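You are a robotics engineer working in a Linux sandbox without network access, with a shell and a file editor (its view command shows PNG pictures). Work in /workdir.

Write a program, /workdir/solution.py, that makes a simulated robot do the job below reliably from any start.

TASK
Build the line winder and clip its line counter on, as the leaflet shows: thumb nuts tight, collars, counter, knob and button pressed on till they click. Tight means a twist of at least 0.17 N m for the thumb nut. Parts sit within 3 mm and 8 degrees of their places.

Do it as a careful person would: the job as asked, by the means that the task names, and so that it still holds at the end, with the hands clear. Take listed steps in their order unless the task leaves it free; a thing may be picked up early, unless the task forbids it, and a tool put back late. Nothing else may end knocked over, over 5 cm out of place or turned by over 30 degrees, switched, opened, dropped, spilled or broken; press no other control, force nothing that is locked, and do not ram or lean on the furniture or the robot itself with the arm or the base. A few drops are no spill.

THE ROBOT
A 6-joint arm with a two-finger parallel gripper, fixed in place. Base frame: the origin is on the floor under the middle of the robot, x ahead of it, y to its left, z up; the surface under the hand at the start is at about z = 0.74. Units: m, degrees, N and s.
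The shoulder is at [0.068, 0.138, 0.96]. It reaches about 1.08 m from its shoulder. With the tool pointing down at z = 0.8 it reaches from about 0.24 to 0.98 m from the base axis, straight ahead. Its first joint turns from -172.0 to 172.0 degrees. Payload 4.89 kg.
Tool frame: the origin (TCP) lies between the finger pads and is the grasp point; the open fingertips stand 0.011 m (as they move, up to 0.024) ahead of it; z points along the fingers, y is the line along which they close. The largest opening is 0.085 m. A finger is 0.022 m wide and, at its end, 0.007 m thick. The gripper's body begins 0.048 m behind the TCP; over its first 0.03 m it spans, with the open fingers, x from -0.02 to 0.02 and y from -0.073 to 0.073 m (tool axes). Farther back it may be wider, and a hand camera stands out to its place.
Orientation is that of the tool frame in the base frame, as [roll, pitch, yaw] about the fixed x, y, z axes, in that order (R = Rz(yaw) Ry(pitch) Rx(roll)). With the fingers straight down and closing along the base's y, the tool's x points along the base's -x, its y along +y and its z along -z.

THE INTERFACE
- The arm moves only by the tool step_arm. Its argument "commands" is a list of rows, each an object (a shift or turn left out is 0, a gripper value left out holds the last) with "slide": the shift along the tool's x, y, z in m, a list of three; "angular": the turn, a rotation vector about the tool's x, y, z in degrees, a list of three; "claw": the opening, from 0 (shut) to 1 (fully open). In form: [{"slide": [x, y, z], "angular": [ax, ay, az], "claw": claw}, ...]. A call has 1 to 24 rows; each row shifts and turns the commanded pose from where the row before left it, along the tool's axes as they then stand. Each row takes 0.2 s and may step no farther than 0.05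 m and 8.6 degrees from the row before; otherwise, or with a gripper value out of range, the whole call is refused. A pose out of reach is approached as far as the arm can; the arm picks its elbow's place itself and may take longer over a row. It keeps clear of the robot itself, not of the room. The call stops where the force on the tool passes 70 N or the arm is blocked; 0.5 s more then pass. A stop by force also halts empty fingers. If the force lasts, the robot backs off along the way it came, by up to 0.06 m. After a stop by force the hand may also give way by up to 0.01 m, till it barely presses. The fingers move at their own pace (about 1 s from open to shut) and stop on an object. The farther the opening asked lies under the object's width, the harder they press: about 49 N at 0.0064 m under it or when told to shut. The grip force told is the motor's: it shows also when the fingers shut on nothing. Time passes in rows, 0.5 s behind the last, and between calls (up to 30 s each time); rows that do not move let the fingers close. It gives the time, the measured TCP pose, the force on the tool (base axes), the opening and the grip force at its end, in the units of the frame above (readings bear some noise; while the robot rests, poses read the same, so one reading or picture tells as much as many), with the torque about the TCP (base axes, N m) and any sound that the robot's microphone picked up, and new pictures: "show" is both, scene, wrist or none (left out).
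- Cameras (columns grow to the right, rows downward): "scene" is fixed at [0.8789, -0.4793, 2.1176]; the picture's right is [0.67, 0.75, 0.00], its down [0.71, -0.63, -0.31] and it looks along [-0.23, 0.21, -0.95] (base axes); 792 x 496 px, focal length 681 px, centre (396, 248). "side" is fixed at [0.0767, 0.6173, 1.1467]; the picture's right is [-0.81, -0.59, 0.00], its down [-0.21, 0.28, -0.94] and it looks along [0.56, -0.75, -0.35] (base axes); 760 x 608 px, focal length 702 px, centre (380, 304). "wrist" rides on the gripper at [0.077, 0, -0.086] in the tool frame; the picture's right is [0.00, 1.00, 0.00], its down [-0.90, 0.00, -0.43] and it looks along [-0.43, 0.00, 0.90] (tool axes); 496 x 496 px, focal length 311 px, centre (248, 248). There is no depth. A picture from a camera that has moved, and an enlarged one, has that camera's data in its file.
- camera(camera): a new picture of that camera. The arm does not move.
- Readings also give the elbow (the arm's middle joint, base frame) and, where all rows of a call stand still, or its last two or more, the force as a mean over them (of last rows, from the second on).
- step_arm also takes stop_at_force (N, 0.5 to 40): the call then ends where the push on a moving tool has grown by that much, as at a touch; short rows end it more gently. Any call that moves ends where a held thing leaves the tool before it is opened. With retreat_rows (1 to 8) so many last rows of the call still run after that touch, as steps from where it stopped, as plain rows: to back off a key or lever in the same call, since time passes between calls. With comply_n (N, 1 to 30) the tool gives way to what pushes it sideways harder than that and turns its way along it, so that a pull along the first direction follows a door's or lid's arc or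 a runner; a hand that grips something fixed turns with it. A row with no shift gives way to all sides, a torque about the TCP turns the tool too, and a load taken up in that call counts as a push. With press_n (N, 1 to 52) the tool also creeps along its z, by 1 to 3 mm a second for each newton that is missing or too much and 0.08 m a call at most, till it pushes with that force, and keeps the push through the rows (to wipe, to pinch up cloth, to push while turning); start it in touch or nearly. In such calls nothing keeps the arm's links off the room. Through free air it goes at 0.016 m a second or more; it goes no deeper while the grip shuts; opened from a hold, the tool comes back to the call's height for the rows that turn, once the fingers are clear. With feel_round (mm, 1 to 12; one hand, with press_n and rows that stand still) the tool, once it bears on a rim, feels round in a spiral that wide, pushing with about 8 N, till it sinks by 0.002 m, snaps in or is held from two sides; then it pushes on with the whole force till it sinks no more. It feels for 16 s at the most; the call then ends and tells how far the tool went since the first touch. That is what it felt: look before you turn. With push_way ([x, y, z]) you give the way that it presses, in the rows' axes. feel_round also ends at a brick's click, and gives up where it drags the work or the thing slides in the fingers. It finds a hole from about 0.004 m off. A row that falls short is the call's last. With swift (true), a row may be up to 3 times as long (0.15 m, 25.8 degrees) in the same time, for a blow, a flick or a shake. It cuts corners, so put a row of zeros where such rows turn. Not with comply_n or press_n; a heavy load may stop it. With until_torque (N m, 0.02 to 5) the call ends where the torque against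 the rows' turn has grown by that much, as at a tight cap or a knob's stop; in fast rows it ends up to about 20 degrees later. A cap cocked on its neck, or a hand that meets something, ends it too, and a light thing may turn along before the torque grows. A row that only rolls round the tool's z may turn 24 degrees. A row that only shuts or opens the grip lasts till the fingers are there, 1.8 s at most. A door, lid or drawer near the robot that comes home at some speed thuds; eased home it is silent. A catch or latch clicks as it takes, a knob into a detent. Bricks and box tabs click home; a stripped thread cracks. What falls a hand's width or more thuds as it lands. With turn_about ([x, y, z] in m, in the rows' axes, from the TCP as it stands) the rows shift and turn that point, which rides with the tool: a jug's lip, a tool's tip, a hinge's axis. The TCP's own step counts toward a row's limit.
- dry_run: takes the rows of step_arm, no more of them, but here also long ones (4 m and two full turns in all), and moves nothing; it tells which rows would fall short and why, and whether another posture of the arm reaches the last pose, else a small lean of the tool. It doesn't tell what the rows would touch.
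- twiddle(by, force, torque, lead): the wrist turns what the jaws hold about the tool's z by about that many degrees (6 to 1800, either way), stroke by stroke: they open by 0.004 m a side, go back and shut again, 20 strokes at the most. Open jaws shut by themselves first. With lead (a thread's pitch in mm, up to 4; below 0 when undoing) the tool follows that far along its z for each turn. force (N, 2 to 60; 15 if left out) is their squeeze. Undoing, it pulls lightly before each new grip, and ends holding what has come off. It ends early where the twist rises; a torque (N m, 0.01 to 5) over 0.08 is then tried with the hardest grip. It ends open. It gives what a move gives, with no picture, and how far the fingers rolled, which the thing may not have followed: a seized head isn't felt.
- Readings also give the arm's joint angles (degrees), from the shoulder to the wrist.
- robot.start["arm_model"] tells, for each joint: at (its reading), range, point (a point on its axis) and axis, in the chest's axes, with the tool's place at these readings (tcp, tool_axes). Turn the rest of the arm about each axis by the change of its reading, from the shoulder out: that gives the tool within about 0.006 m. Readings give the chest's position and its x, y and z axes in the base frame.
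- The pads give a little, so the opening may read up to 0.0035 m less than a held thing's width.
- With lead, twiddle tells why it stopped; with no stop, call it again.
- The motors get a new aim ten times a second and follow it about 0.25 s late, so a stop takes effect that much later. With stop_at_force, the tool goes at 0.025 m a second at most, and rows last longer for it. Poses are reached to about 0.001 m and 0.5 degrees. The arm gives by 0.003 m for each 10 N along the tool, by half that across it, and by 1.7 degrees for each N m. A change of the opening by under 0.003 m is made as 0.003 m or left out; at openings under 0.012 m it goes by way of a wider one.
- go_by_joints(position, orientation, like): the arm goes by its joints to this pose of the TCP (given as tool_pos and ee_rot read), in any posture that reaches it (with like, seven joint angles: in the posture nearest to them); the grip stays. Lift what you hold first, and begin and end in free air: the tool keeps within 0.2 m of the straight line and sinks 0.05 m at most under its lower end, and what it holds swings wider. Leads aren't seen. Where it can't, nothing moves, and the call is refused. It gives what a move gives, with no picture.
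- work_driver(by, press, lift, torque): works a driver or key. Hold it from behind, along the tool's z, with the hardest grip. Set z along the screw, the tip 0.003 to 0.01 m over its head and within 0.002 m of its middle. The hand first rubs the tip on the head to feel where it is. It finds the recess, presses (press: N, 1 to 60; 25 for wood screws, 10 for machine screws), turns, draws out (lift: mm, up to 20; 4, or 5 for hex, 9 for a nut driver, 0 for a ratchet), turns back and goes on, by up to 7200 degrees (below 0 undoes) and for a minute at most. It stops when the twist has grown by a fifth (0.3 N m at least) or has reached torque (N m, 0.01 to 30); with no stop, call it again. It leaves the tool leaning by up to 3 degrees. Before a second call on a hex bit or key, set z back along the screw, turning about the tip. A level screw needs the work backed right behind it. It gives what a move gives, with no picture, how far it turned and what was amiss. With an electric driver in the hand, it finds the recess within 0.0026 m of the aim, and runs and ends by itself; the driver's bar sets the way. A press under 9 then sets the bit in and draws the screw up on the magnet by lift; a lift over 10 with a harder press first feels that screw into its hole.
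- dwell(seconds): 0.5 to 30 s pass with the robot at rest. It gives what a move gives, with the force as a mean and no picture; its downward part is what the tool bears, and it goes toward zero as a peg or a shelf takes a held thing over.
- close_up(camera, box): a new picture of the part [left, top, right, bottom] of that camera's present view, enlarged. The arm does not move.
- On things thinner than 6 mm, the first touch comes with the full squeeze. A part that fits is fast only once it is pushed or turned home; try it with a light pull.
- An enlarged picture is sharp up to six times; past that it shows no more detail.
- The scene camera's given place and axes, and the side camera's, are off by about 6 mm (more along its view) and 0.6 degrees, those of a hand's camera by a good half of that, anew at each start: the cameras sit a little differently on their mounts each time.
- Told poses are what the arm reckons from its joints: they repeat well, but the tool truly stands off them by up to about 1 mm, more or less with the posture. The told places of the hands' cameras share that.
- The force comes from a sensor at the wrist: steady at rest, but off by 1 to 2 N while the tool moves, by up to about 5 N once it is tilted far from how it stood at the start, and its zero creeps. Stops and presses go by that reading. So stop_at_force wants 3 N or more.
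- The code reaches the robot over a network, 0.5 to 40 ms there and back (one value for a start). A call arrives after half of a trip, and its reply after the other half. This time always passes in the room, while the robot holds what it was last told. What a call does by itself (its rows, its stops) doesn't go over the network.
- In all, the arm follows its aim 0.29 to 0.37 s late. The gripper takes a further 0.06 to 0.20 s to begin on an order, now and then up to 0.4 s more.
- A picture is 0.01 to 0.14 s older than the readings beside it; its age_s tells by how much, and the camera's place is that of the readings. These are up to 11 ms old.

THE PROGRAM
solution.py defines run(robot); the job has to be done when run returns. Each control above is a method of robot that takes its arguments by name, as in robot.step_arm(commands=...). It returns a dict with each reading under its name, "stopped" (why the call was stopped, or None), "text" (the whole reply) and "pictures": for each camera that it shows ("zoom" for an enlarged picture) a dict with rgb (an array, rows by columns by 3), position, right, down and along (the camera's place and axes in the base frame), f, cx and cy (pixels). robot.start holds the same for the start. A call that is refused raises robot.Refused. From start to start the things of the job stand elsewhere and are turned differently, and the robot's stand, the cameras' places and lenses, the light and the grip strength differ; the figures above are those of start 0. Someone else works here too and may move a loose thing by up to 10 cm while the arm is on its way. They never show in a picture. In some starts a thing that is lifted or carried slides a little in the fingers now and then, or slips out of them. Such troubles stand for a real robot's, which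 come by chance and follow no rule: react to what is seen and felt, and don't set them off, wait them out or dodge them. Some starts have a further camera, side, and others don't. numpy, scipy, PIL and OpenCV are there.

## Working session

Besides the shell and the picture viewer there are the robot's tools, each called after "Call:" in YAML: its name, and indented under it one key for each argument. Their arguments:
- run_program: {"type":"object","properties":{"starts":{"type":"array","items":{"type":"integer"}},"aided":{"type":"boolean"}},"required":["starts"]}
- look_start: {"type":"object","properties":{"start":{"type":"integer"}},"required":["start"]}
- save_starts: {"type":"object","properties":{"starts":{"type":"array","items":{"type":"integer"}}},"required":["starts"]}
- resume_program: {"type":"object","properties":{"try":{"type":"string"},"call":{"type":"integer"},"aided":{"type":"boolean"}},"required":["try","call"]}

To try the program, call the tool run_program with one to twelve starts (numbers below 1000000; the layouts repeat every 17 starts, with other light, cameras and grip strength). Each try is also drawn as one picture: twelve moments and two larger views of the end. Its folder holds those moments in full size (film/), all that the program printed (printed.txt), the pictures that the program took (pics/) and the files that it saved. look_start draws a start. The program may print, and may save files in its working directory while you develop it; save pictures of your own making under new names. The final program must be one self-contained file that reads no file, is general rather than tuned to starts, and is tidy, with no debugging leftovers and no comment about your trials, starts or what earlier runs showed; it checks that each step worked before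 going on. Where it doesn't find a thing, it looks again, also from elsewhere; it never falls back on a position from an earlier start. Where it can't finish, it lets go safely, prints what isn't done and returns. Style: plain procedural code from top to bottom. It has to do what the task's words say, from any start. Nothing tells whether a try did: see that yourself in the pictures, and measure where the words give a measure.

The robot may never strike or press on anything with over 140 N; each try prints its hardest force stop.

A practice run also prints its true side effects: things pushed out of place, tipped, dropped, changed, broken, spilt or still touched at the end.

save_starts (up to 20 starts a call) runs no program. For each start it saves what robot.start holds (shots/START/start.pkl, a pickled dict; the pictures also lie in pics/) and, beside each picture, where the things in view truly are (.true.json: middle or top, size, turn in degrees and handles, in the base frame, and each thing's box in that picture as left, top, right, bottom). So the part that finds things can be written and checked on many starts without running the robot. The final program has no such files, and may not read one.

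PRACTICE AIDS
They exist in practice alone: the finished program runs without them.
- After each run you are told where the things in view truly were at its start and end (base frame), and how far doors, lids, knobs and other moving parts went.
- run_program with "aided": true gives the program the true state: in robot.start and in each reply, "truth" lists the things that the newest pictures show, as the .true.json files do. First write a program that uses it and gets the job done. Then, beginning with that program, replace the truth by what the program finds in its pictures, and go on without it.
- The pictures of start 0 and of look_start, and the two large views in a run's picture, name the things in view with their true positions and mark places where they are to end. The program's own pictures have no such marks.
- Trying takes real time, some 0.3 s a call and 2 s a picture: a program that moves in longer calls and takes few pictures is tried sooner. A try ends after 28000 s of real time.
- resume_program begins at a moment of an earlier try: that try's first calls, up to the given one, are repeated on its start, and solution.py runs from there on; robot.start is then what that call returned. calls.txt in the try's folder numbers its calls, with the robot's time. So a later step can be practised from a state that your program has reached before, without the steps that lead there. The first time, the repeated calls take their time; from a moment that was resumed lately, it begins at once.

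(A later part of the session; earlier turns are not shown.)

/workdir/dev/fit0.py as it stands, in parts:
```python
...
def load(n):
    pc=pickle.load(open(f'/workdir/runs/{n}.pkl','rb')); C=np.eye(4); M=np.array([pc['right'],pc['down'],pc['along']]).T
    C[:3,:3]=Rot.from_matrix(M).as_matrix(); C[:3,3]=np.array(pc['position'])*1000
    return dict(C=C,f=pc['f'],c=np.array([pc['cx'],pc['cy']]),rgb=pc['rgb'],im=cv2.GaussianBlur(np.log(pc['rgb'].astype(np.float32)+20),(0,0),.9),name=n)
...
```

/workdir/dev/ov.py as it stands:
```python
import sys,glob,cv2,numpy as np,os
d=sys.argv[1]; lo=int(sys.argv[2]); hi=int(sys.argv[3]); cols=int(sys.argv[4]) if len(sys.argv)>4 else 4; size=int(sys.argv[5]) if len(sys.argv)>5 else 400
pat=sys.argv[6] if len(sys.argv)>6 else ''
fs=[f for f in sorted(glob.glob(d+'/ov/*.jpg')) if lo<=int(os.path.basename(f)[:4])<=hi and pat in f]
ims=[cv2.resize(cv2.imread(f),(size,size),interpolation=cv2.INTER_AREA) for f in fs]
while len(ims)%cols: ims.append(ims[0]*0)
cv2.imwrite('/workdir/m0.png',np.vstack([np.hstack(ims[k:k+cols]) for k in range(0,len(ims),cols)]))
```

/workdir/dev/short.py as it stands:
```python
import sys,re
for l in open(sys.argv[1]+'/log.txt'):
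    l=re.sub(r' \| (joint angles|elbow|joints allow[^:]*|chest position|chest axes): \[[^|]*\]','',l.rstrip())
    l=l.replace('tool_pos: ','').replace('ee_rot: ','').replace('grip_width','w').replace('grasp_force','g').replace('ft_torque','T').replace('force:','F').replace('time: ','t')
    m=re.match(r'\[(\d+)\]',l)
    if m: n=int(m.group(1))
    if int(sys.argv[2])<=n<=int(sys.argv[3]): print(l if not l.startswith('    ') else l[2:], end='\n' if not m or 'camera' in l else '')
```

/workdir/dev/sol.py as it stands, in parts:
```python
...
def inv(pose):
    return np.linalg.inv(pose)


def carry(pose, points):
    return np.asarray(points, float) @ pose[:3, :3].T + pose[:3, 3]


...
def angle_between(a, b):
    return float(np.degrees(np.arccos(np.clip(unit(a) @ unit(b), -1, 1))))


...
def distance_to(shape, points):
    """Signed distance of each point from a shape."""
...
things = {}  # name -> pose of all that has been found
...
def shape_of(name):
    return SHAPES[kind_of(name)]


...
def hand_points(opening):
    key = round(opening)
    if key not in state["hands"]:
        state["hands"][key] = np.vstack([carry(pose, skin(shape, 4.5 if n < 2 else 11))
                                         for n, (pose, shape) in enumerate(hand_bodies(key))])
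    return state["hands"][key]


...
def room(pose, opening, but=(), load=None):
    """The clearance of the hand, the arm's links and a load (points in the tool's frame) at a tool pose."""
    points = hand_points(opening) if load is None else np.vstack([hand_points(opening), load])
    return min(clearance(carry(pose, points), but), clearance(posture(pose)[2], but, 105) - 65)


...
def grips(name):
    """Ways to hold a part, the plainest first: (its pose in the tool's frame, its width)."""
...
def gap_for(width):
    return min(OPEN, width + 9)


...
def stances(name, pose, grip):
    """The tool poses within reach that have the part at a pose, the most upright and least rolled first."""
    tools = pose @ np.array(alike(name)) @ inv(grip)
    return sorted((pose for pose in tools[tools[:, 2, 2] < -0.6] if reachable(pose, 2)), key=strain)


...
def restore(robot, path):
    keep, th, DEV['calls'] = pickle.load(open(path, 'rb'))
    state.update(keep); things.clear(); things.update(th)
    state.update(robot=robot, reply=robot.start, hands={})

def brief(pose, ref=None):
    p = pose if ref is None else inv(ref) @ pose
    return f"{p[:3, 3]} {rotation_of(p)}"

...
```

```bash
cd /workdir; python3 dev/short.py runs/018_start52 243 254 | grep -v '^##' | cut -c1-420; echo; python3 dev/short.py runs/018_start61 262 280 | cut -c1-260; echo;  grep -v ' try [a-z]' runs/018_start57/say.txt | grep -n 'felt' | cut -c1-160; python3 dev/short.py runs/018_start57 240 240 | head -3| cut -c1-420; python3 dev/ov.py runs/018_start52 228 260 4 400
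```

```text
[243] step_arm {'commands': 2}  t524.7 | [0.9786, 0.0723, 0.8058] | [165.0, 0.4, 133.4] | F [-0.2, -0.7, -0.3] | T: [0.11, -0.05, 0.0] | w: 0.0445 | g: 0.0
[244] step_arm {'commands': 5, 'stop_at_force': 7}  t526.4 | [0.9833, 0.0769, 0.7817] | [165.0, 0.5, 133.4] | F [-0.1, -0.9, 0.1] | T: [0.12, -0.03, 0.01] | w: 0.0445 | g: 0.1
[245] step_arm {'commands': 1}  t527.6 | [0.9833, 0.0769, 0.7821] | [165.0, 0.5, 133.4] | F [0.0, -0.6, 0.7] | mean F [-0.11, -0.74, 0.35] | T: [0.12, -0.04, 0.02] | w: 0.0345 | g: 6.3
[246] step_arm {'commands': 3}  t528.8 | [0.9832, 0.0769, 0.8117] | [165.0, 0.5, 133.4] | F [-0.3, -1.1, -0.7] | T: [0.18, -0.08, -0.01] | w: 0.0345 | g: 6.3
[247] step_arm {'commands': 17}  t533.4 | [0.6983, 0.2811, 0.8299] | [179.9, 0.0, 135.0] | F [-0.2, 0.0, -0.4] | T: [0.02, -0.05, -0.01] | w: 0.0345 | g: 5.9
[248] close_up {'camera': 'wrist', 'box': [167, 238, 327, 398]}
[249] close_up {'camera': 'wrist', 'box': [141, 126, 347, 332]}
[250] step_arm {'commands': 1}  t534.3 | [0.6883, 0.2922, 0.8303] | [179.7, -0.4, 135.0] | F [0.1, -0.3, -0.6] | T: [0.07, -0.02, -0.02] | w: 0.0345 | g: 6.0
[251] step_arm {'commands': 1}  t535.2 | [0.6881, 0.2933, 0.8263] | [179.7, -0.4, 135.0] | F [0.3, -0.7, -0.3] | T: [0.1, 0.02, -0.02] | w: 0.0345 | g: 5.8
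[252] step_arm {'commands': 1}  t536.0 | [0.6883, 0.2921, 0.8265] | [179.7, -0.4, 135.0] | F [0.0, -0.6, -0.3] | T: [0.1, -0.03, -0.03] | w: 0.0345 | g: 6.3
[253] step_arm {'commands': 2, 'stop_at_force': 8}  t537.0 | [0.6835, 0.2968, 0.827] | [-180.0, -0.5, 135.0] | F [1.2, -0.7, -1.9] | T: [0.09, -0.03, -0.02] | w: 0.0345 | g: 5.8
[254] step_arm {'commands': 18, 'stop_at_force': 8}  t542.8 | [0.6236, 0.3598, 0.8274] | [179.5, -0.2, 134.8] | F [1.6, -0.1, -0.4] | T: [0.02, -0.02, -0.13] | w: 0.0368 | g: 24.6 | stopped in row 18: the held thing left the tool; the commanded pose is now the measured one
[0.6236, 0.3598, 0.8274]
[179.5, -0.2, 134.8]
F [1.6, -0.1, -0.4]
T: [0.02, -0.02, -0.13]
w: 0.0368
g: 24.6
joint angles: [20.9, 34.9, 0.0

[262] step_arm {'commands': 15}  t540.0 | [0.9583, 0.0397, 0.8192] | [-179.8, -0.1, 135.5] | F [0.1, 1.0, 0.0] | T: [-0.14, 0.0, -0.02] | w: 0.0447 | g: 0.0
[263] close_up {'camera': 'wrist', 'box': [181, 196, 313, 328]}
## locate felt washer fit 0.70 [-1.96  1.85  0.07] [-0.01 -0.01  1.81]
[264] step_arm {'commands': 2}  t541.3 | [0.9563, 0.0418, 0.7999] | [-179.8, -0.1, 137.2] | F [-0.1, 0.7, 0.1] | T: [-0.11, -0.02, -0.01] | w: 0.0447 | g: 0.1
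[265] step_arm {'commands': 6, 'stop_at_force': 7}  t543.1 | [0.9561, 0.0417, 0.7739] | [-179.8, -0.1, 137.1] | F [-0.4, 0.1, 0.0] | T: [-0.03, -0.06, -0.02] | w: 0.0447 | g: 0.0
[266] step_arm {'commands': 1}  t545.3 | [0.956, 0.0417, 0.7741] | [-179.8, -0.1, 137.1] | F [-0.5, -0.1, 0.0] | mean F [-0.38, 0.02, -0.07] | T: [0.0, -0.07, -0.03] | w: 0.0339 | g: 4.1
## gripped felt washer 33.9 35.4 [-0.5 -0.1  0. ] 4.1
[267] step_arm {'commands': 3}  t546.6 | [0.9559, 0.0416, 0.804] | [-179.9, 0.0, 137.1] | F [0.4, 0.4, -0.4] | T: [-0.05, 0.04, -0.02] | w: 0.0339 | g: 3.6
[268] step_arm {'commands': 17}  t551.1 | [0.664, 0.2457, 0.8284] | [-179.9, 0.0, 135.0] | F [0.2, 0.2, -0.7] | T: [-0.03, -0.01, 0.0] | w: 0.0339 | g: 3.7
[269] close_up {'camera': 'wrist', 'box': [165, 235, 329, 399]}
## in hand felt washer fit 0.88 [-0.22 -0.41 -0.94] [-0.    3.05 -0.02]
[270] close_up {'camera': 'wrist', 'box': [141, 123, 351, 333]}
## host felt washer fit 1.00 [-0.1   0.33  0.05] [0.   0.   0.15]
[271] step_arm {'commands': 1}  t552.2 | [0.6549, 0.2546, 0.8277] | [-180.0, 3.3, 134.9] | F [2.8, -2.6, -0.6] | T: [-0.04, -0.04, -0.01] | w: 0.0339 | g: 4.1
[272] step_arm {'commands': 1}  t553.0 | [0.6554, 0.2547, 0.8237] | [180.0, 3.3, 135.0] | F [2.3, -2.1, 0.8] | T: [-0.08, -0.01, -0.02] | w: 0.0339 | g: 4.1
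[273] step_arm {'commands': 1}  t553.8 | [0.6551, 0.255, 0.8236] | [-180.0, 3.5, 134.9] | F [5.7, -5.5, 0.6] | T: [-0.04, -0.06, -0.01] | w: 0.0339 | g: 3.8
[274] step_arm {'commands': 1}  t554.7 | [0.6542, 0.2558, 0.8238] | [-179.7, 3.3, 135.4] | F [5.4, -6.0, 0.8] | T: [-0.11, -0.06, -0.03] | w: 0.0339 | g: 4.5
[275] step_arm {'commands': 2, 'stop_at_force': 8}  t555.8 | [0.6525, 0.257, 0.8231] | [179.9, 2.7, 135.3] | F [0.2, -0.5, -0.4] | T: [0.05, 0.01, -0.01] | w: 0.0339 | g: 4.4 | stopped in row 2: the force on the tool changed by as much as was asked; the comman
## try 0 0 in -1.29 [-101.64   -0.22    5.39] [-0.2   0.3  -0.12] [ 0.2 -0.5 -0.4]
[276] step_arm {'commands': 1}  t556.6 | [0.6542, 0.2559, 0.8224] | [179.9, 2.7, 135.3] | F [-0.5, 0.1, -0.4] | T: [-0.03, -0.09, -0.02] | w: 0.0339 | g: 4.0
[277] step_arm {'commands': 1}  t557.5 | [0.6544, 0.2558, 0.8234] | [179.9, 2.7, 135.3] | F [-0.5, 0.3, 0.2] | T: [-0.05, -0.08, -0.02] | w: 0.0339 | g: 3.6
[278] step_arm {'commands': 1}  t558.3 | [0.6541, 0.2557, 0.8243] | [179.9, 2.7, 135.3] | F [-0.6, 0.1, -0.1] | T: [-0.02, -0.1, -0.03] | w: 0.0339 | g: 4.1
[279] step_arm {'commands': 2, 'stop_at_force': 8}  t559.6 | [0.651, 0.2591, 0.8244] | [179.9, 2.9, 135.2] | F [0.8, -0.5, 0.2] | T: [0.05, 0.03, -0.01] | w: 0.0339 | g: 4.1 | stopped in row 2: the force on the tool changed by as much as was asked; the command
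## try 1 0 in 1.26 [-99.17   0.21   3.96] [-0.19  0.1  -0.02] [ 0.8 -0.5  0.2]
[280] step_arm {'commands': 1}  t560.4 | [0.6541, 0.256, 0.8245] | [-179.6, 2.8, 135.2] | F [0.4, 0.4, -0.4] | T: [-0.07, 0.05, -0.03] | w: 0.0339 | g: 4.2

98:[263] locate felt washer fit 0.77 [-1.09  0.59 -0.03] [-0.04 -0.03 -0.85]
99:[266] gripped felt washer 34.1 35.4 [-0.2  1.4  1.5] 6.5
100:[269] in hand felt washer fit 0.98 [-0.55 -0.19  0.92] [-0.    0.7  -0.04]
101:[270] host felt washer fit 0.99 [-0.36  0.43  0.26] [ 0.   -0.   -0.14]
105:[282] pushed felt washer 0.68 False
106:[284] seated felt washer fit 0.98 [-0.53  0.08  1.72] [0.13 0.13 0.07]
107:[284] DONE felt washer 589.2 cpu 60
[240] step_arm {'commands': 17}  t527.6 | [0.9846, 0.2098, 0.8259] | [164.9, 0.4, 135.7] | F [-0.6, 0.6, 1.2] | T: [-0.09, -0.08, -0.07] | w: 0.0533 | g: 0.0
```

View /workdir/m0.png

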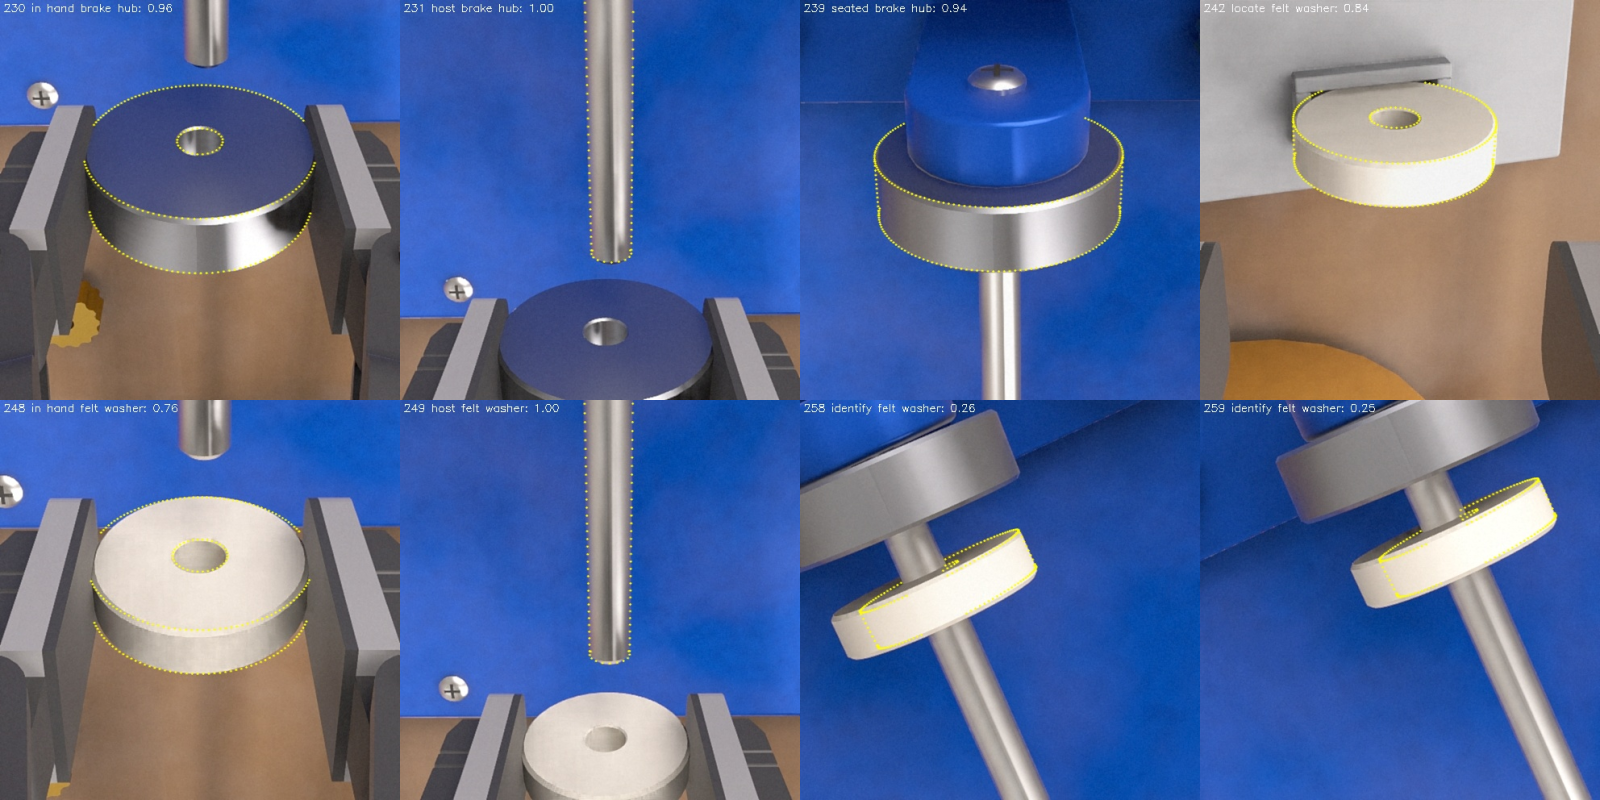

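```bash
cd /workdir; cat > dev/pick.py <<'E'
import sys,glob,cv2,numpy as np,os
cols=int(sys.argv[1]); size=int(sys.argv[2]); ims=[]
for a in sys.argv[3:]:
    run,calls=a.split(':')
    for c in calls.split(','):
        raw=c.endswith('r'); c=int(c.rstrip('r'))
        if raw:
            import pickle; ims.append(((pickle.load(open(f'runs/{run}/views/{c:04d}.pkl','rb'))['rgb'][...,::-1]/255)**.75*255).astype(np.uint8))
        else: ims+=[cv2.imread(f) for f in sorted(glob.glob(f'runs/{run}/ov/{c:04d}_*'))]
ims=[cv2.resize(i,(size,size),interpolation=cv2.INTER_AREA) for i in ims]
while len(ims)%cols: ims.append(ims[0]*0)
cv2.imwrite('/workdir/m0.png',np.vstack([np.hstack(ims[k:k+cols]) for k in range(0,len(ims),cols)]))
E
python3 dev/pick.py 4 420 018_start61:263,269,291 018_start57:654,660,661 018_start62:86,159,160,235;  python3 dev/short.py runs/018_start57 655 667 | cut -c1-230;  python3 dev/short.py runs/018_start62 156 165 | cut -c1-200
```

```text
[655] step_arm {'commands': 2}  t1174.7 | [0.4448, 0.6311, 0.8313] | [179.9, 0.1, -136.1] | F [-0.1, 0.3, 0.4] | T: [-0.05, -0.01, -0.01] | w: 0.017 | g: 0.1
[656] step_arm {'commands': 5, 'stop_at_force': 7}  t1176.3 | [0.4447, 0.6313, 0.8057] | [179.9, 0.1, -136.0] | F [-0.1, 0.5, 0.4] | T: [-0.09, -0.03, 0.0] | w: 0.017 | g: 0.0
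[657] step_arm {'commands': 1}  t1177.8 | [0.4447, 0.6313, 0.8058] | [179.9, 0.1, -136.1] | F [-0.3, 0.5, 0.5] | mean F [-0.19, 0.67, 0.47] | T: [-0.08, -0.07, 0.0] | w: 0.0081 | g: 50.5
## gripped line guide 8.1 7.9 [-0.3  0.5  0.5] 50.5
[658] step_arm {'commands': 3}  t1179.0 | [0.4448, 0.6312, 0.8363] | [179.9, 0.1, -136.0] | F [0.1, 0.5, -0.6] | T: [-0.08, 0.01, -0.02] | w: 0.0081 | g: 33.6
[659] step_arm {'commands': 11}  t1182.5 | [0.5604, 0.4424, 0.8351] | [-180.0, -0.1, -135.1] | F [-0.2, 0.6, 0.0] | T: [-0.1, -0.01, -0.01] | w: 0.0081 | g: 50.8
[660] close_up {'camera': 'wrist', 'box': [155, 223, 339, 407]}
## in hand line guide fit 0.51 [ 0.81 -0.71 -0.01] [0.02 0.72 0.09]
## slid line guide fit 0.81 [ 6.46 -0.67 -9.75] [  0.07 -24.35   0.02]
[661] close_up {'camera': 'wrist', 'box': [197, 174, 301, 278]}
## host line guide fit 0.92 [-0.63 -0.08  0.16] [0.   0.   0.04]
[662] step_arm {'commands': 3}  t1184.0 | [0.5549, 0.4388, 0.8355] | [179.8, -24.6, -135.0] | F [1.2, -0.5, -0.9] | T: [0.02, 0.2, -0.06] | w: 0.0081 | g: 50.6
[663] step_arm {'commands': 1}  t1184.9 | [0.5578, 0.4413, 0.8279] | [179.9, -24.4, -135.1] | F [3.1, 4.1, 23.2] | T: [-0.13, 0.26, -0.03] | w: 0.0081 | g: 50.8
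[664] step_arm {'commands': 1}  t1185.7 | [0.5569, 0.4405, 0.8235] | [179.9, -23.8, -135.1] | F [6.6, 9.5, 35.9] | T: [-0.05, 0.25, -0.06] | w: 0.0081 | g: 50.2
[665] step_arm {'commands': 1}  t1186.6 | [0.556, 0.4396, 0.8186] | [-180.0, -23.7, -135.1] | F [8.2, 9.3, 38.1] | T: [-0.06, 0.19, -0.03] | w: 0.0081 | g: 51.2
[666] step_arm {'commands': 3, 'stop_at_force': 8}  t1187.8 | [0.5549, 0.4385, 0.8101] | [180.0, -24.7, -135.1] | F [8.2, 8.3, 38.9] | T: [-0.03, 0.23, -0.03] | w: 0.0081 | g: 50.3
## try 0 0 in 3.82 [  5.96  -0.37 -12.21] [0.12 0.35 0.03] [ 8.2  8.3 38.9]
[667] step_arm {'commands': 3, 'stop_at_force': 8}  t1189.2 | [0.5536, 0.437, 0.7959] | [180.0, -24.9, -135.1] | F [1.2, -0.6, 2.3] | T: [0.01, 0.15, -0.05] | w: 0.0081 | g: 50.6 | stopped in row 3: the force on the tool changed b
##    slid -0.62 [ 1.2 -0.6  2.3]
[156] step_arm {'commands': 1}  t273.6 | [0.564, -0.0356, 0.768] | [179.9, -0.1, 164.9] | F [-0.6, -0.4, 0.4] | mean F [-0.45, -0.49, 0.28] | T: [0.07, -0.09, 0.01] | w: 0.0238 | g: 45.9
## gripped thumb nut 2 23.8 23.6 [-0.6 -0.4  0.4] 45.9
[157] step_arm {'commands': 3}  t274.9 | [0.5636, -0.0354, 0.7974] | [179.9, -0.1, 164.9] | F [-0.1, 0.1, -1.0] | T: [0.0, -0.02, -0.04] | w: 0.0238 | g: 46.2
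[158] step_arm {'commands': 13}  t278.6 | [0.8089, -0.0698, 0.8041] | [179.9, 0.0, 134.8] | F [-0.8, -0.3, -0.5] | T: [0.07, -0.12, 0.01] | w: 0.0241 | g: 46.0
[159] close_up {'camera': 'wrist', 'box': [186, 243, 308, 365]}
## in hand thumb nut 2 fit 0.76 [2.59 0.01 0.52] [ 0.01 -0.09 -0.  ]
[160] close_up {'camera': 'wrist', 'box': [167, 167, 329, 329]}
## host thumb nut 2 fit 0.98 [-0.72  0.53 -0.27] [0.   0.02 0.09]
[161] step_arm {'commands': 1}  t279.7 | [0.7998, -0.0605, 0.8042] | [179.9, 0.0, 134.8] | F [0.3, 0.0, -0.9] | T: [0.01, 0.03, -0.01] | w: 0.0241 | g: 46.3
[162] step_arm {'commands': 1}  t280.6 | [0.8001, -0.0609, 0.8021] | [179.9, 0.0, 134.8] | F [-1.0, -0.2, 4.2] | T: [0.06, 0.03, 0.0] | w: 0.0241 | g: 45.9
[163] step_arm {'commands': 1}  t281.6 | [0.8001, -0.061, 0.8021] | [179.8, -0.2, 134.8] | F [1.1, -2.0, 6.7] | T: [0.0, -0.07, 0.01] | w: 0.0241 | g: 46.2
[164] step_arm {'commands': 1}  t282.4 | [0.7996, -0.0606, 0.8021] | [179.7, 0.0, 134.8] | F [2.5, -2.8, 8.9] | T: [-0.01, -0.13, 0.01] | w: 0.0241 | g: 45.5
[165] step_arm {'commands': 3, 'stop_at_force': 8}  t283.6 | [0.7996, -0.0605, 0.8021] | [179.9, -0.1, 134.8] | F [-0.1, -0.5, 0.0] | T: [0.1, -0.05, 0.0] | w: 0.0241 | g: 45.6 | stopped in row 3: the
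## try 0 0 in -4.94 [ -0.65  -0.31 -15.94] [-0.   -0.12 -0.  ] [-0.1 -0.5  0. ]
```

View /workdir/m0.png

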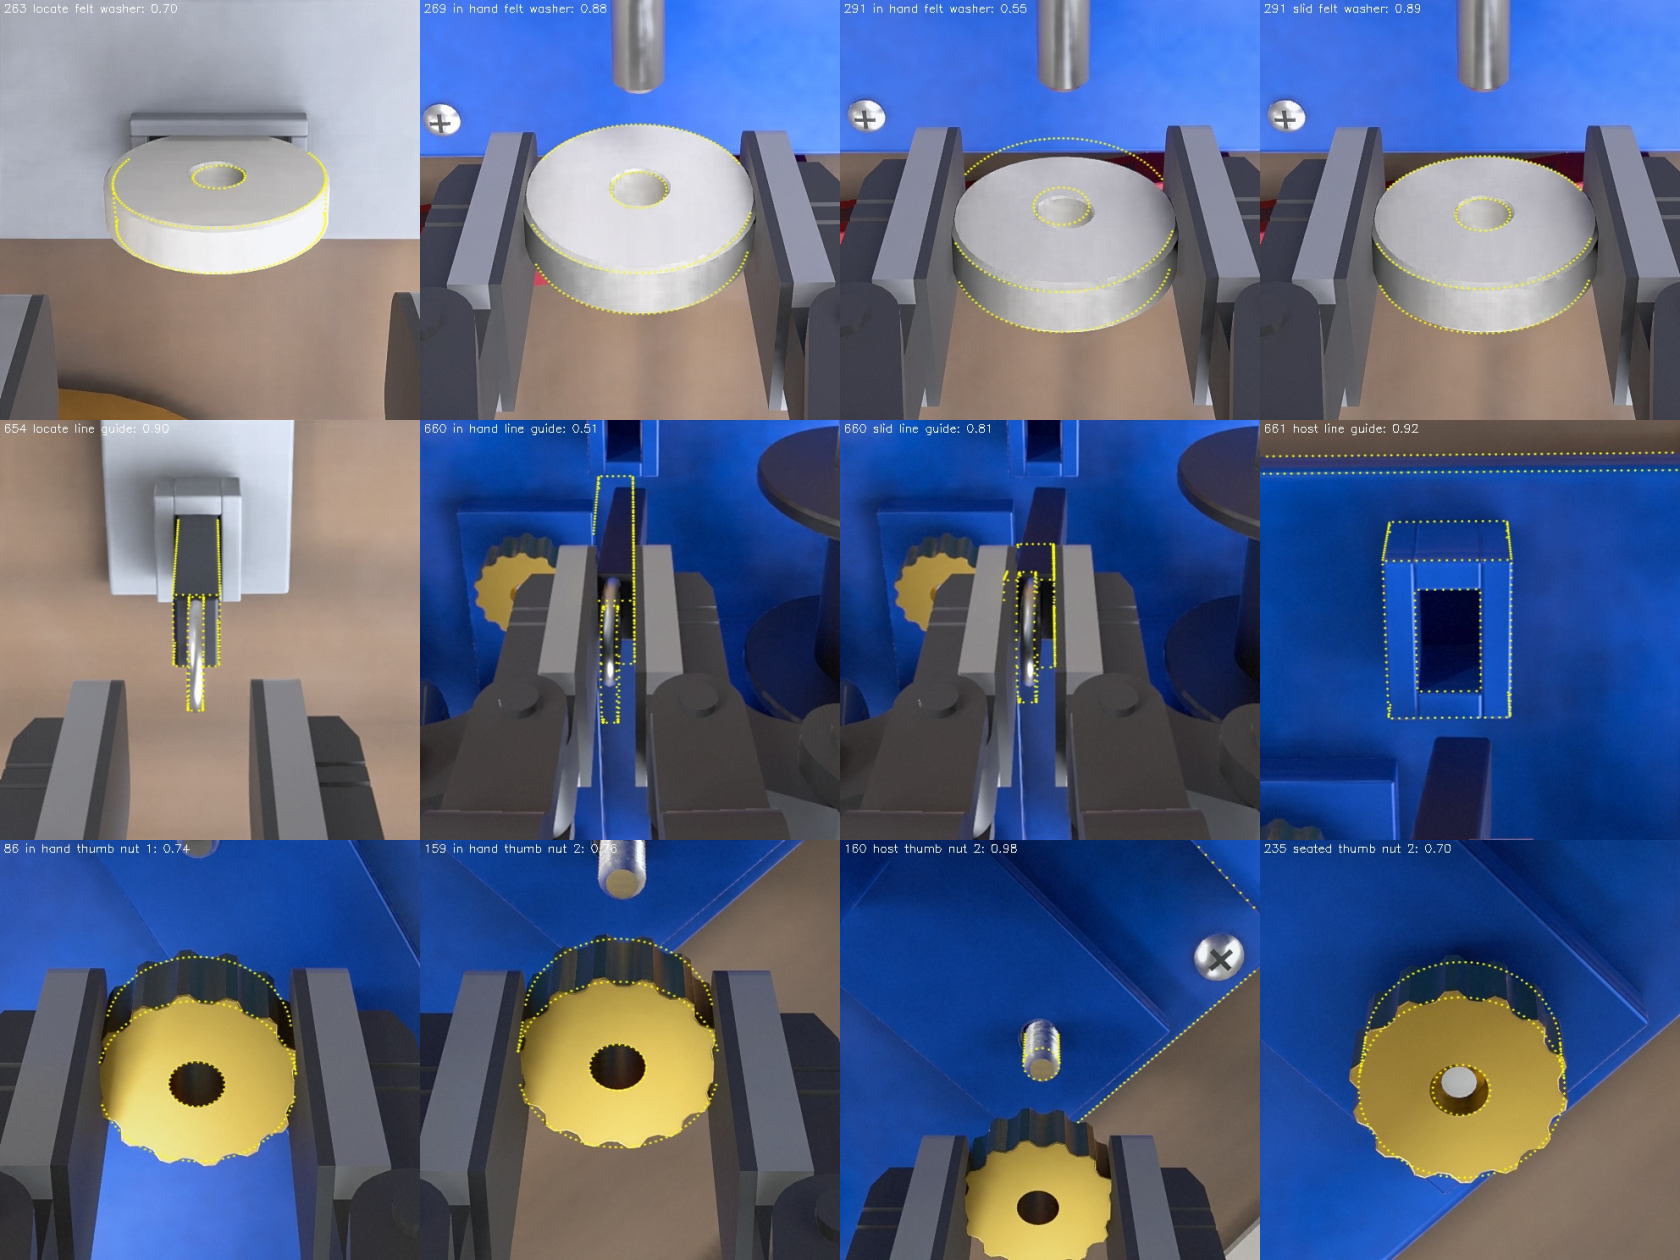

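```bash
cd /workdir; python3 dev/short.py runs/018_start61 235 241 | grep -v '^[a-zA-Z\[][^ ]*:* *[-0-9\[]*$' | cut -c1-260 | head -14; for s in 54 57 67; do python3 dev/short.py runs/018_start$s 200 330 | grep -A9 'gripped felt' | grep -v close_up| cut -c1-170 | head -4; done; grep -h 'forget\|identify' runs/018_start67/say.txt | cut -c1-110 | head -30; grep -c . runs/018_start*/say.txt
```

```text
[235] step_arm {'commands': 17}  t502.9 | [0.9533, 0.0435, 0.8246] | [179.9, 0.2, 135.0] | F [0.3, -0.3, 0.7] | T: [0.04, 0.04, -0.02] | w: 0.0447 | g: 0.0
[236] close_up {'camera': 'wrist', 'box': [184, 198, 316, 330]}
## locate felt washer fit 0.93 [-1.78  0.27 -0.03] [-0.08 -0.08  0.42]
[237] step_arm {'commands': 2}  t504.1 | [0.9524, 0.0444, 0.8046] | [179.9, 0.2, 135.5] | F [-0.4, 0.4, -0.1] | T: [-0.07, -0.05, 0.0] | w: 0.0447 | g: 0.1
[238] step_arm {'commands': 5, 'stop_at_force': 7}  t505.7 | [0.952, 0.0445, 0.7793] | [179.9, 0.2, 135.5] | F [0.1, 0.6, -0.3] | T: [-0.08, -0.01, 0.0] | w: 0.0447 | g: 0.1
[239] step_arm {'commands': 1}  t507.8 | [0.952, 0.0445, 0.7796] | [179.9, 0.2, 135.5] | F [0.3, 0.3, -0.5] | mean F [0.24, 0.43, -0.2] | T: [-0.05, 0.02, 0.0] | w: 0.0328 | g: 0.2
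## gripped felt washer 32.8 35.4 [ 0.3  0.3 -0.5] 0.2
[240] step_arm {'commands': 2}  t508.5 | [0.9518, 0.0445, 0.7924] | [179.8, 0.2, 135.5] | F [-0.2, 1.0, -0.1] | T: [-0.14, -0.02, -0.02] | w: 0.0339 | g: 5.8 | stopped in row 1: the held thing left the tool; the commanded pose is now the measured one
## LOST felt washer t508.5
[0.9518, 0.0445, 0.7924]
[179.8, 0.2, 135.5]
F [-0.2, 1.0, -0.1]
T: [-0.14, -0.02, -0.02]
w: 0.0339
## gripped felt washer 33.9 35.4 [1.  0.4 1.1] 5.7
[247] step_arm {'commands': 2}  t551.7 | [0.9167, 0.0794, 0.8096] | [-179.8, 0.1, 136.2] | F [0.3, 0.2, 0.3] | T: [-0.05, 0.05, 0.0] | w: 0.0339 | g: 4.6
[248] step_arm {'commands': 17}  t556.2 | [0.6277, 0.2808, 0.828] | [-179.9, 0.0, 135.3] | F [0.8, 0.5, 1.4] | T: [-0.1, 0.12, 0.01] | w: 0.0339 | g: 5.1
## in hand felt washer fit 0.79 [-0.52  0.12  0.66] [ 0.   -0.32  0.04]
## gripped felt washer 34.1 35.4 [-0.2  1.4  1.5] 6.5
[267] step_arm {'commands': 2}  t565.1 | [1.0207, 0.1813, 0.8133] | [164.6, 14.5, 130.2] | F [-0.2, 0.9, 0.1] | T: [-0.13, -0.07, -0.08] | w: 0.0341 | g: 6.4
[268] step_arm {'commands': 17}  t569.6 | [0.735, 0.3871, 0.8318] | [179.7, 15.1, 134.7] | F [0.1, 0.6, 0.3] | T: [-0.08, 0.01, -0.03] | w: 0.0341 | g: 6.2
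## in hand felt washer fit 0.98 [-0.55 -0.19  0.92] [-0.    0.7  -0.04]
## gripped felt washer 33.3 35.4 [0.  0.3 0.9] 5.3
[255] step_arm {'commands': 2}  t540.9 | [0.654, -0.6925, 0.8094] | [-179.9, 0.4, 90.6] | F [0.9, 0.3, -0.1] | T: [-0.04, 0.12, -0.01] | w: 0.0333 | g: 6.0
[256] step_arm {'commands': 17}  t545.5 | [0.5912, -0.3459, 0.826] | [-179.6, 0.0, 90.1] | F [0.3, -0.4, 0.0] | T: [0.05, 0.03, 0.0] | w: 0.0333 | g: 5.3
## in hand felt washer fit 0.70 [-0.06 -0.04  0.36] [-0.   -0.47 -0.02]
[29] identify shaft rack fit 0.76 [-92.26 267.12  -0.05] [-0.02 -0.1   0.01]
[30] identify tool block fit 0.53 [ 29.44 175.02  -0.02] [ -0.04   0.02 122.78]
[31] identify thumb nut 1 fit 0.49 [-140.73  117.22   -0.08] [-0.   -0.02  0.09]
[32] identify jog button fit 0.76 [-213.76  -21.44   -0.08] [ 0.01 -0.03  0.09]
[33] identify speed knob fit 0.52 [-264.02   35.2    -0.13] [ 0.01 -0.03  0.09]
[36] identify axle upright fit 0.62 [ 47.7  335.24  -0.06] [ 0.08 -0.03  0.28]
[38] forget tool block
[39] identify counter shoe fit 0.72 [ 106.45 -198.67   -0.03] [  0.01  -0.   105.21]
[40] identify thumb nut 2 fit 0.56 [ -28.19 -225.5    -0.01] [-0.01 -0.02  0.09]
[41] identify tool block fit 0.85 [ 29.05 174.42  -0.04] [ -0.02  -0.   122.24]
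[44] identify counter rail fit 0.80 [-283.98 -106.04   -0.29] [-0.04  0.01 83.05]
[45] identify thumb nut 3 fit 0.56 [-222.87 -241.37   -0.08] [-0.   -0.01  0.09]
[46] identify thumb nut 4 fit 0.31 [  14.67 -413.04    0.02] [-0.01 -0.02  0.09]
[51] identify axle rack fit 0.75 [  55.36 -389.57    0.17] [ 0.01 -0.03  0.05]
[52] identify line counter fit 0.08 [ -18.31 -591.89    0.02] [   0.03   -0.02 -167.22]
[53] identify line counter fit 0.45 [ 139.81 -475.97   14.2 ] [-76.66  37.43 -42.33]
[456] forget thumb nut 3
[460] identify thumb nut 3 fit 0.54 [-272.   -287.48   -0.1 ] [ 0.   -0.01  0.09]
[523] forget tool block
[524] identify tool block fit 0.83 [ 28.99 174.48  -0.04] [ -0.    -0.02 -57.35]
[549] identify thumb nut 4 fit 0.08 [ 139.48 -638.22   11.59] [-112.78  -39.41 -115.19]
runs/018_start52/say.txt:297
runs/018_start54/say.txt:350
runs/018_start57/say.txt:358
runs/018_start61/say.txt:250
runs/018_start62/say.txt:133
runs/018_start67/say.txt:280
```

```bash
cd /workdir; cat > dev/o12.py <<'E'
import sys; sys.path.insert(0,'/workdir/dev')
from o3 import *
class R: start={}
restore(R, glob.glob('runs/018_start62/ck_*brake_hub.pkl')[0])
for n,p in things.items(): print(n, brief(p,things['base']))
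name='brake hub'; p=things[name]
import sol
for g,w in grips(name)[:60:6]:
    for s in stances(name,p,g)[:1]:
        print(round(angle_between(s[:3,2],-Z)), room(s,gap_for(w),(name,)), [(n,round(distance_to(shape_of(n),carry(inv(q)@s,hand_points(gap_for(w)))).min(),1)) for n,q in things.items() if n!=name and distance_to(shape_of(n),carry(inv(q)@s,hand_points(gap_for(w)))).min()<5])
E
python3 dev/o12.py
```

```text
base [ 0. -0.  0.] [ 0.  0. -0.]
leaflet [156.98 -44.54   0.52] [-2.35 28.66  8.49]
shaft rack [-92.27 266.79   0.03] [ 0.01 -0.13 -0.02]
drive disc [-116.31  214.9    28.47] [  0.1   -0.09 -90.02]
line guide [-11.34 261.81   6.2 ] [ 0.01 -0.13 -0.02]
take-up spool [-86.58 307.78  32.95] [  0.1   -0.09 -90.02]
shaft collar [-64.68 214.58  17.38] [  0.1   -0.09 -90.02]
axle upright [19.58 22.48  9.33] [-0.01 -0.01  0.08]
tool block [-214.11  234.53   -0.07] [  0.    -0.02 -77.89]
thumb nut 2 [74.88 22.73 17.63] [ 0.01  0.02 44.78]
jog button [-109.05    7.67   -0.  ] [ 0.   -0.01  0.08]
speed knob [-263.91   46.73   -0.08] [-0.   -0.03  0.09]
axle rack [225.83 109.69   0.02] [-0.03  0.04 98.57]
braid spool [178.63 105.5   49.72] [-0.03  0.04 98.57]
brake hub [248.11 140.32  27.5 ] [-0.03  0.04 98.57]
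felt washer [295.58 147.47  23.6 ] [-0.03  0.04 98.57]
brass spacer [255.28  72.63  15.55] [-0.03  0.04 98.57]
axle collar [304.71  80.18  18.85] [-0.03  0.04 98.57]
thumb nut 3 [  20.18 -180.69    0.04] [-0.02 -0.01  0.08]
thumb nut 4 [  80.16 -195.      0.06] [-0.02 -0.02  0.08]
line counter [-171.88 -369.29   14.21] [ -15.09 -110.35  126.43]
counter rail [-277.52 -189.62   -0.06] [  -0.     -0.02 -104.72]
counter shoe [ 272.6  -357.98    0.1 ] [-0.02 -0.04  1.69]
thumb nut 1 [-36.92  22.12  17.83] [-0.    0.   60.08]
0 -56.75686240626629 [('leaflet', np.float64(-0.5))]
0 -59.54372430021493 [('leaflet', np.float64(-0.4))]
15 -13.335712095471592 [('leaflet', np.float64(-0.5))]
15 -10.44502861564331 [('leaflet', np.float64(-0.3))]
15 -11.262138128703157 [('leaflet', np.float64(-0.3))]
33 -28.05506114571716 [('leaflet', np.float64(-0.5)), ('axle rack', np.float64(-2.0))]
33 -21.197243312819467 [('leaflet', np.float64(-0.4)), ('axle rack', np.float64(-2.0)), ('braid spool', np.float64(2.4))]
33 -25.85159227612496 [('leaflet', np.float64(-0.3)), ('axle rack', np.float64(-1.1))]
33 -31.956141962792742 [('leaflet', np.float64(-0.5)), ('axle rack', np.float64(-1.8))]
15 -6.5175581524308654 [('leaflet', np.float64(-0.4)), ('braid spool', np.float64(1.5))]
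```

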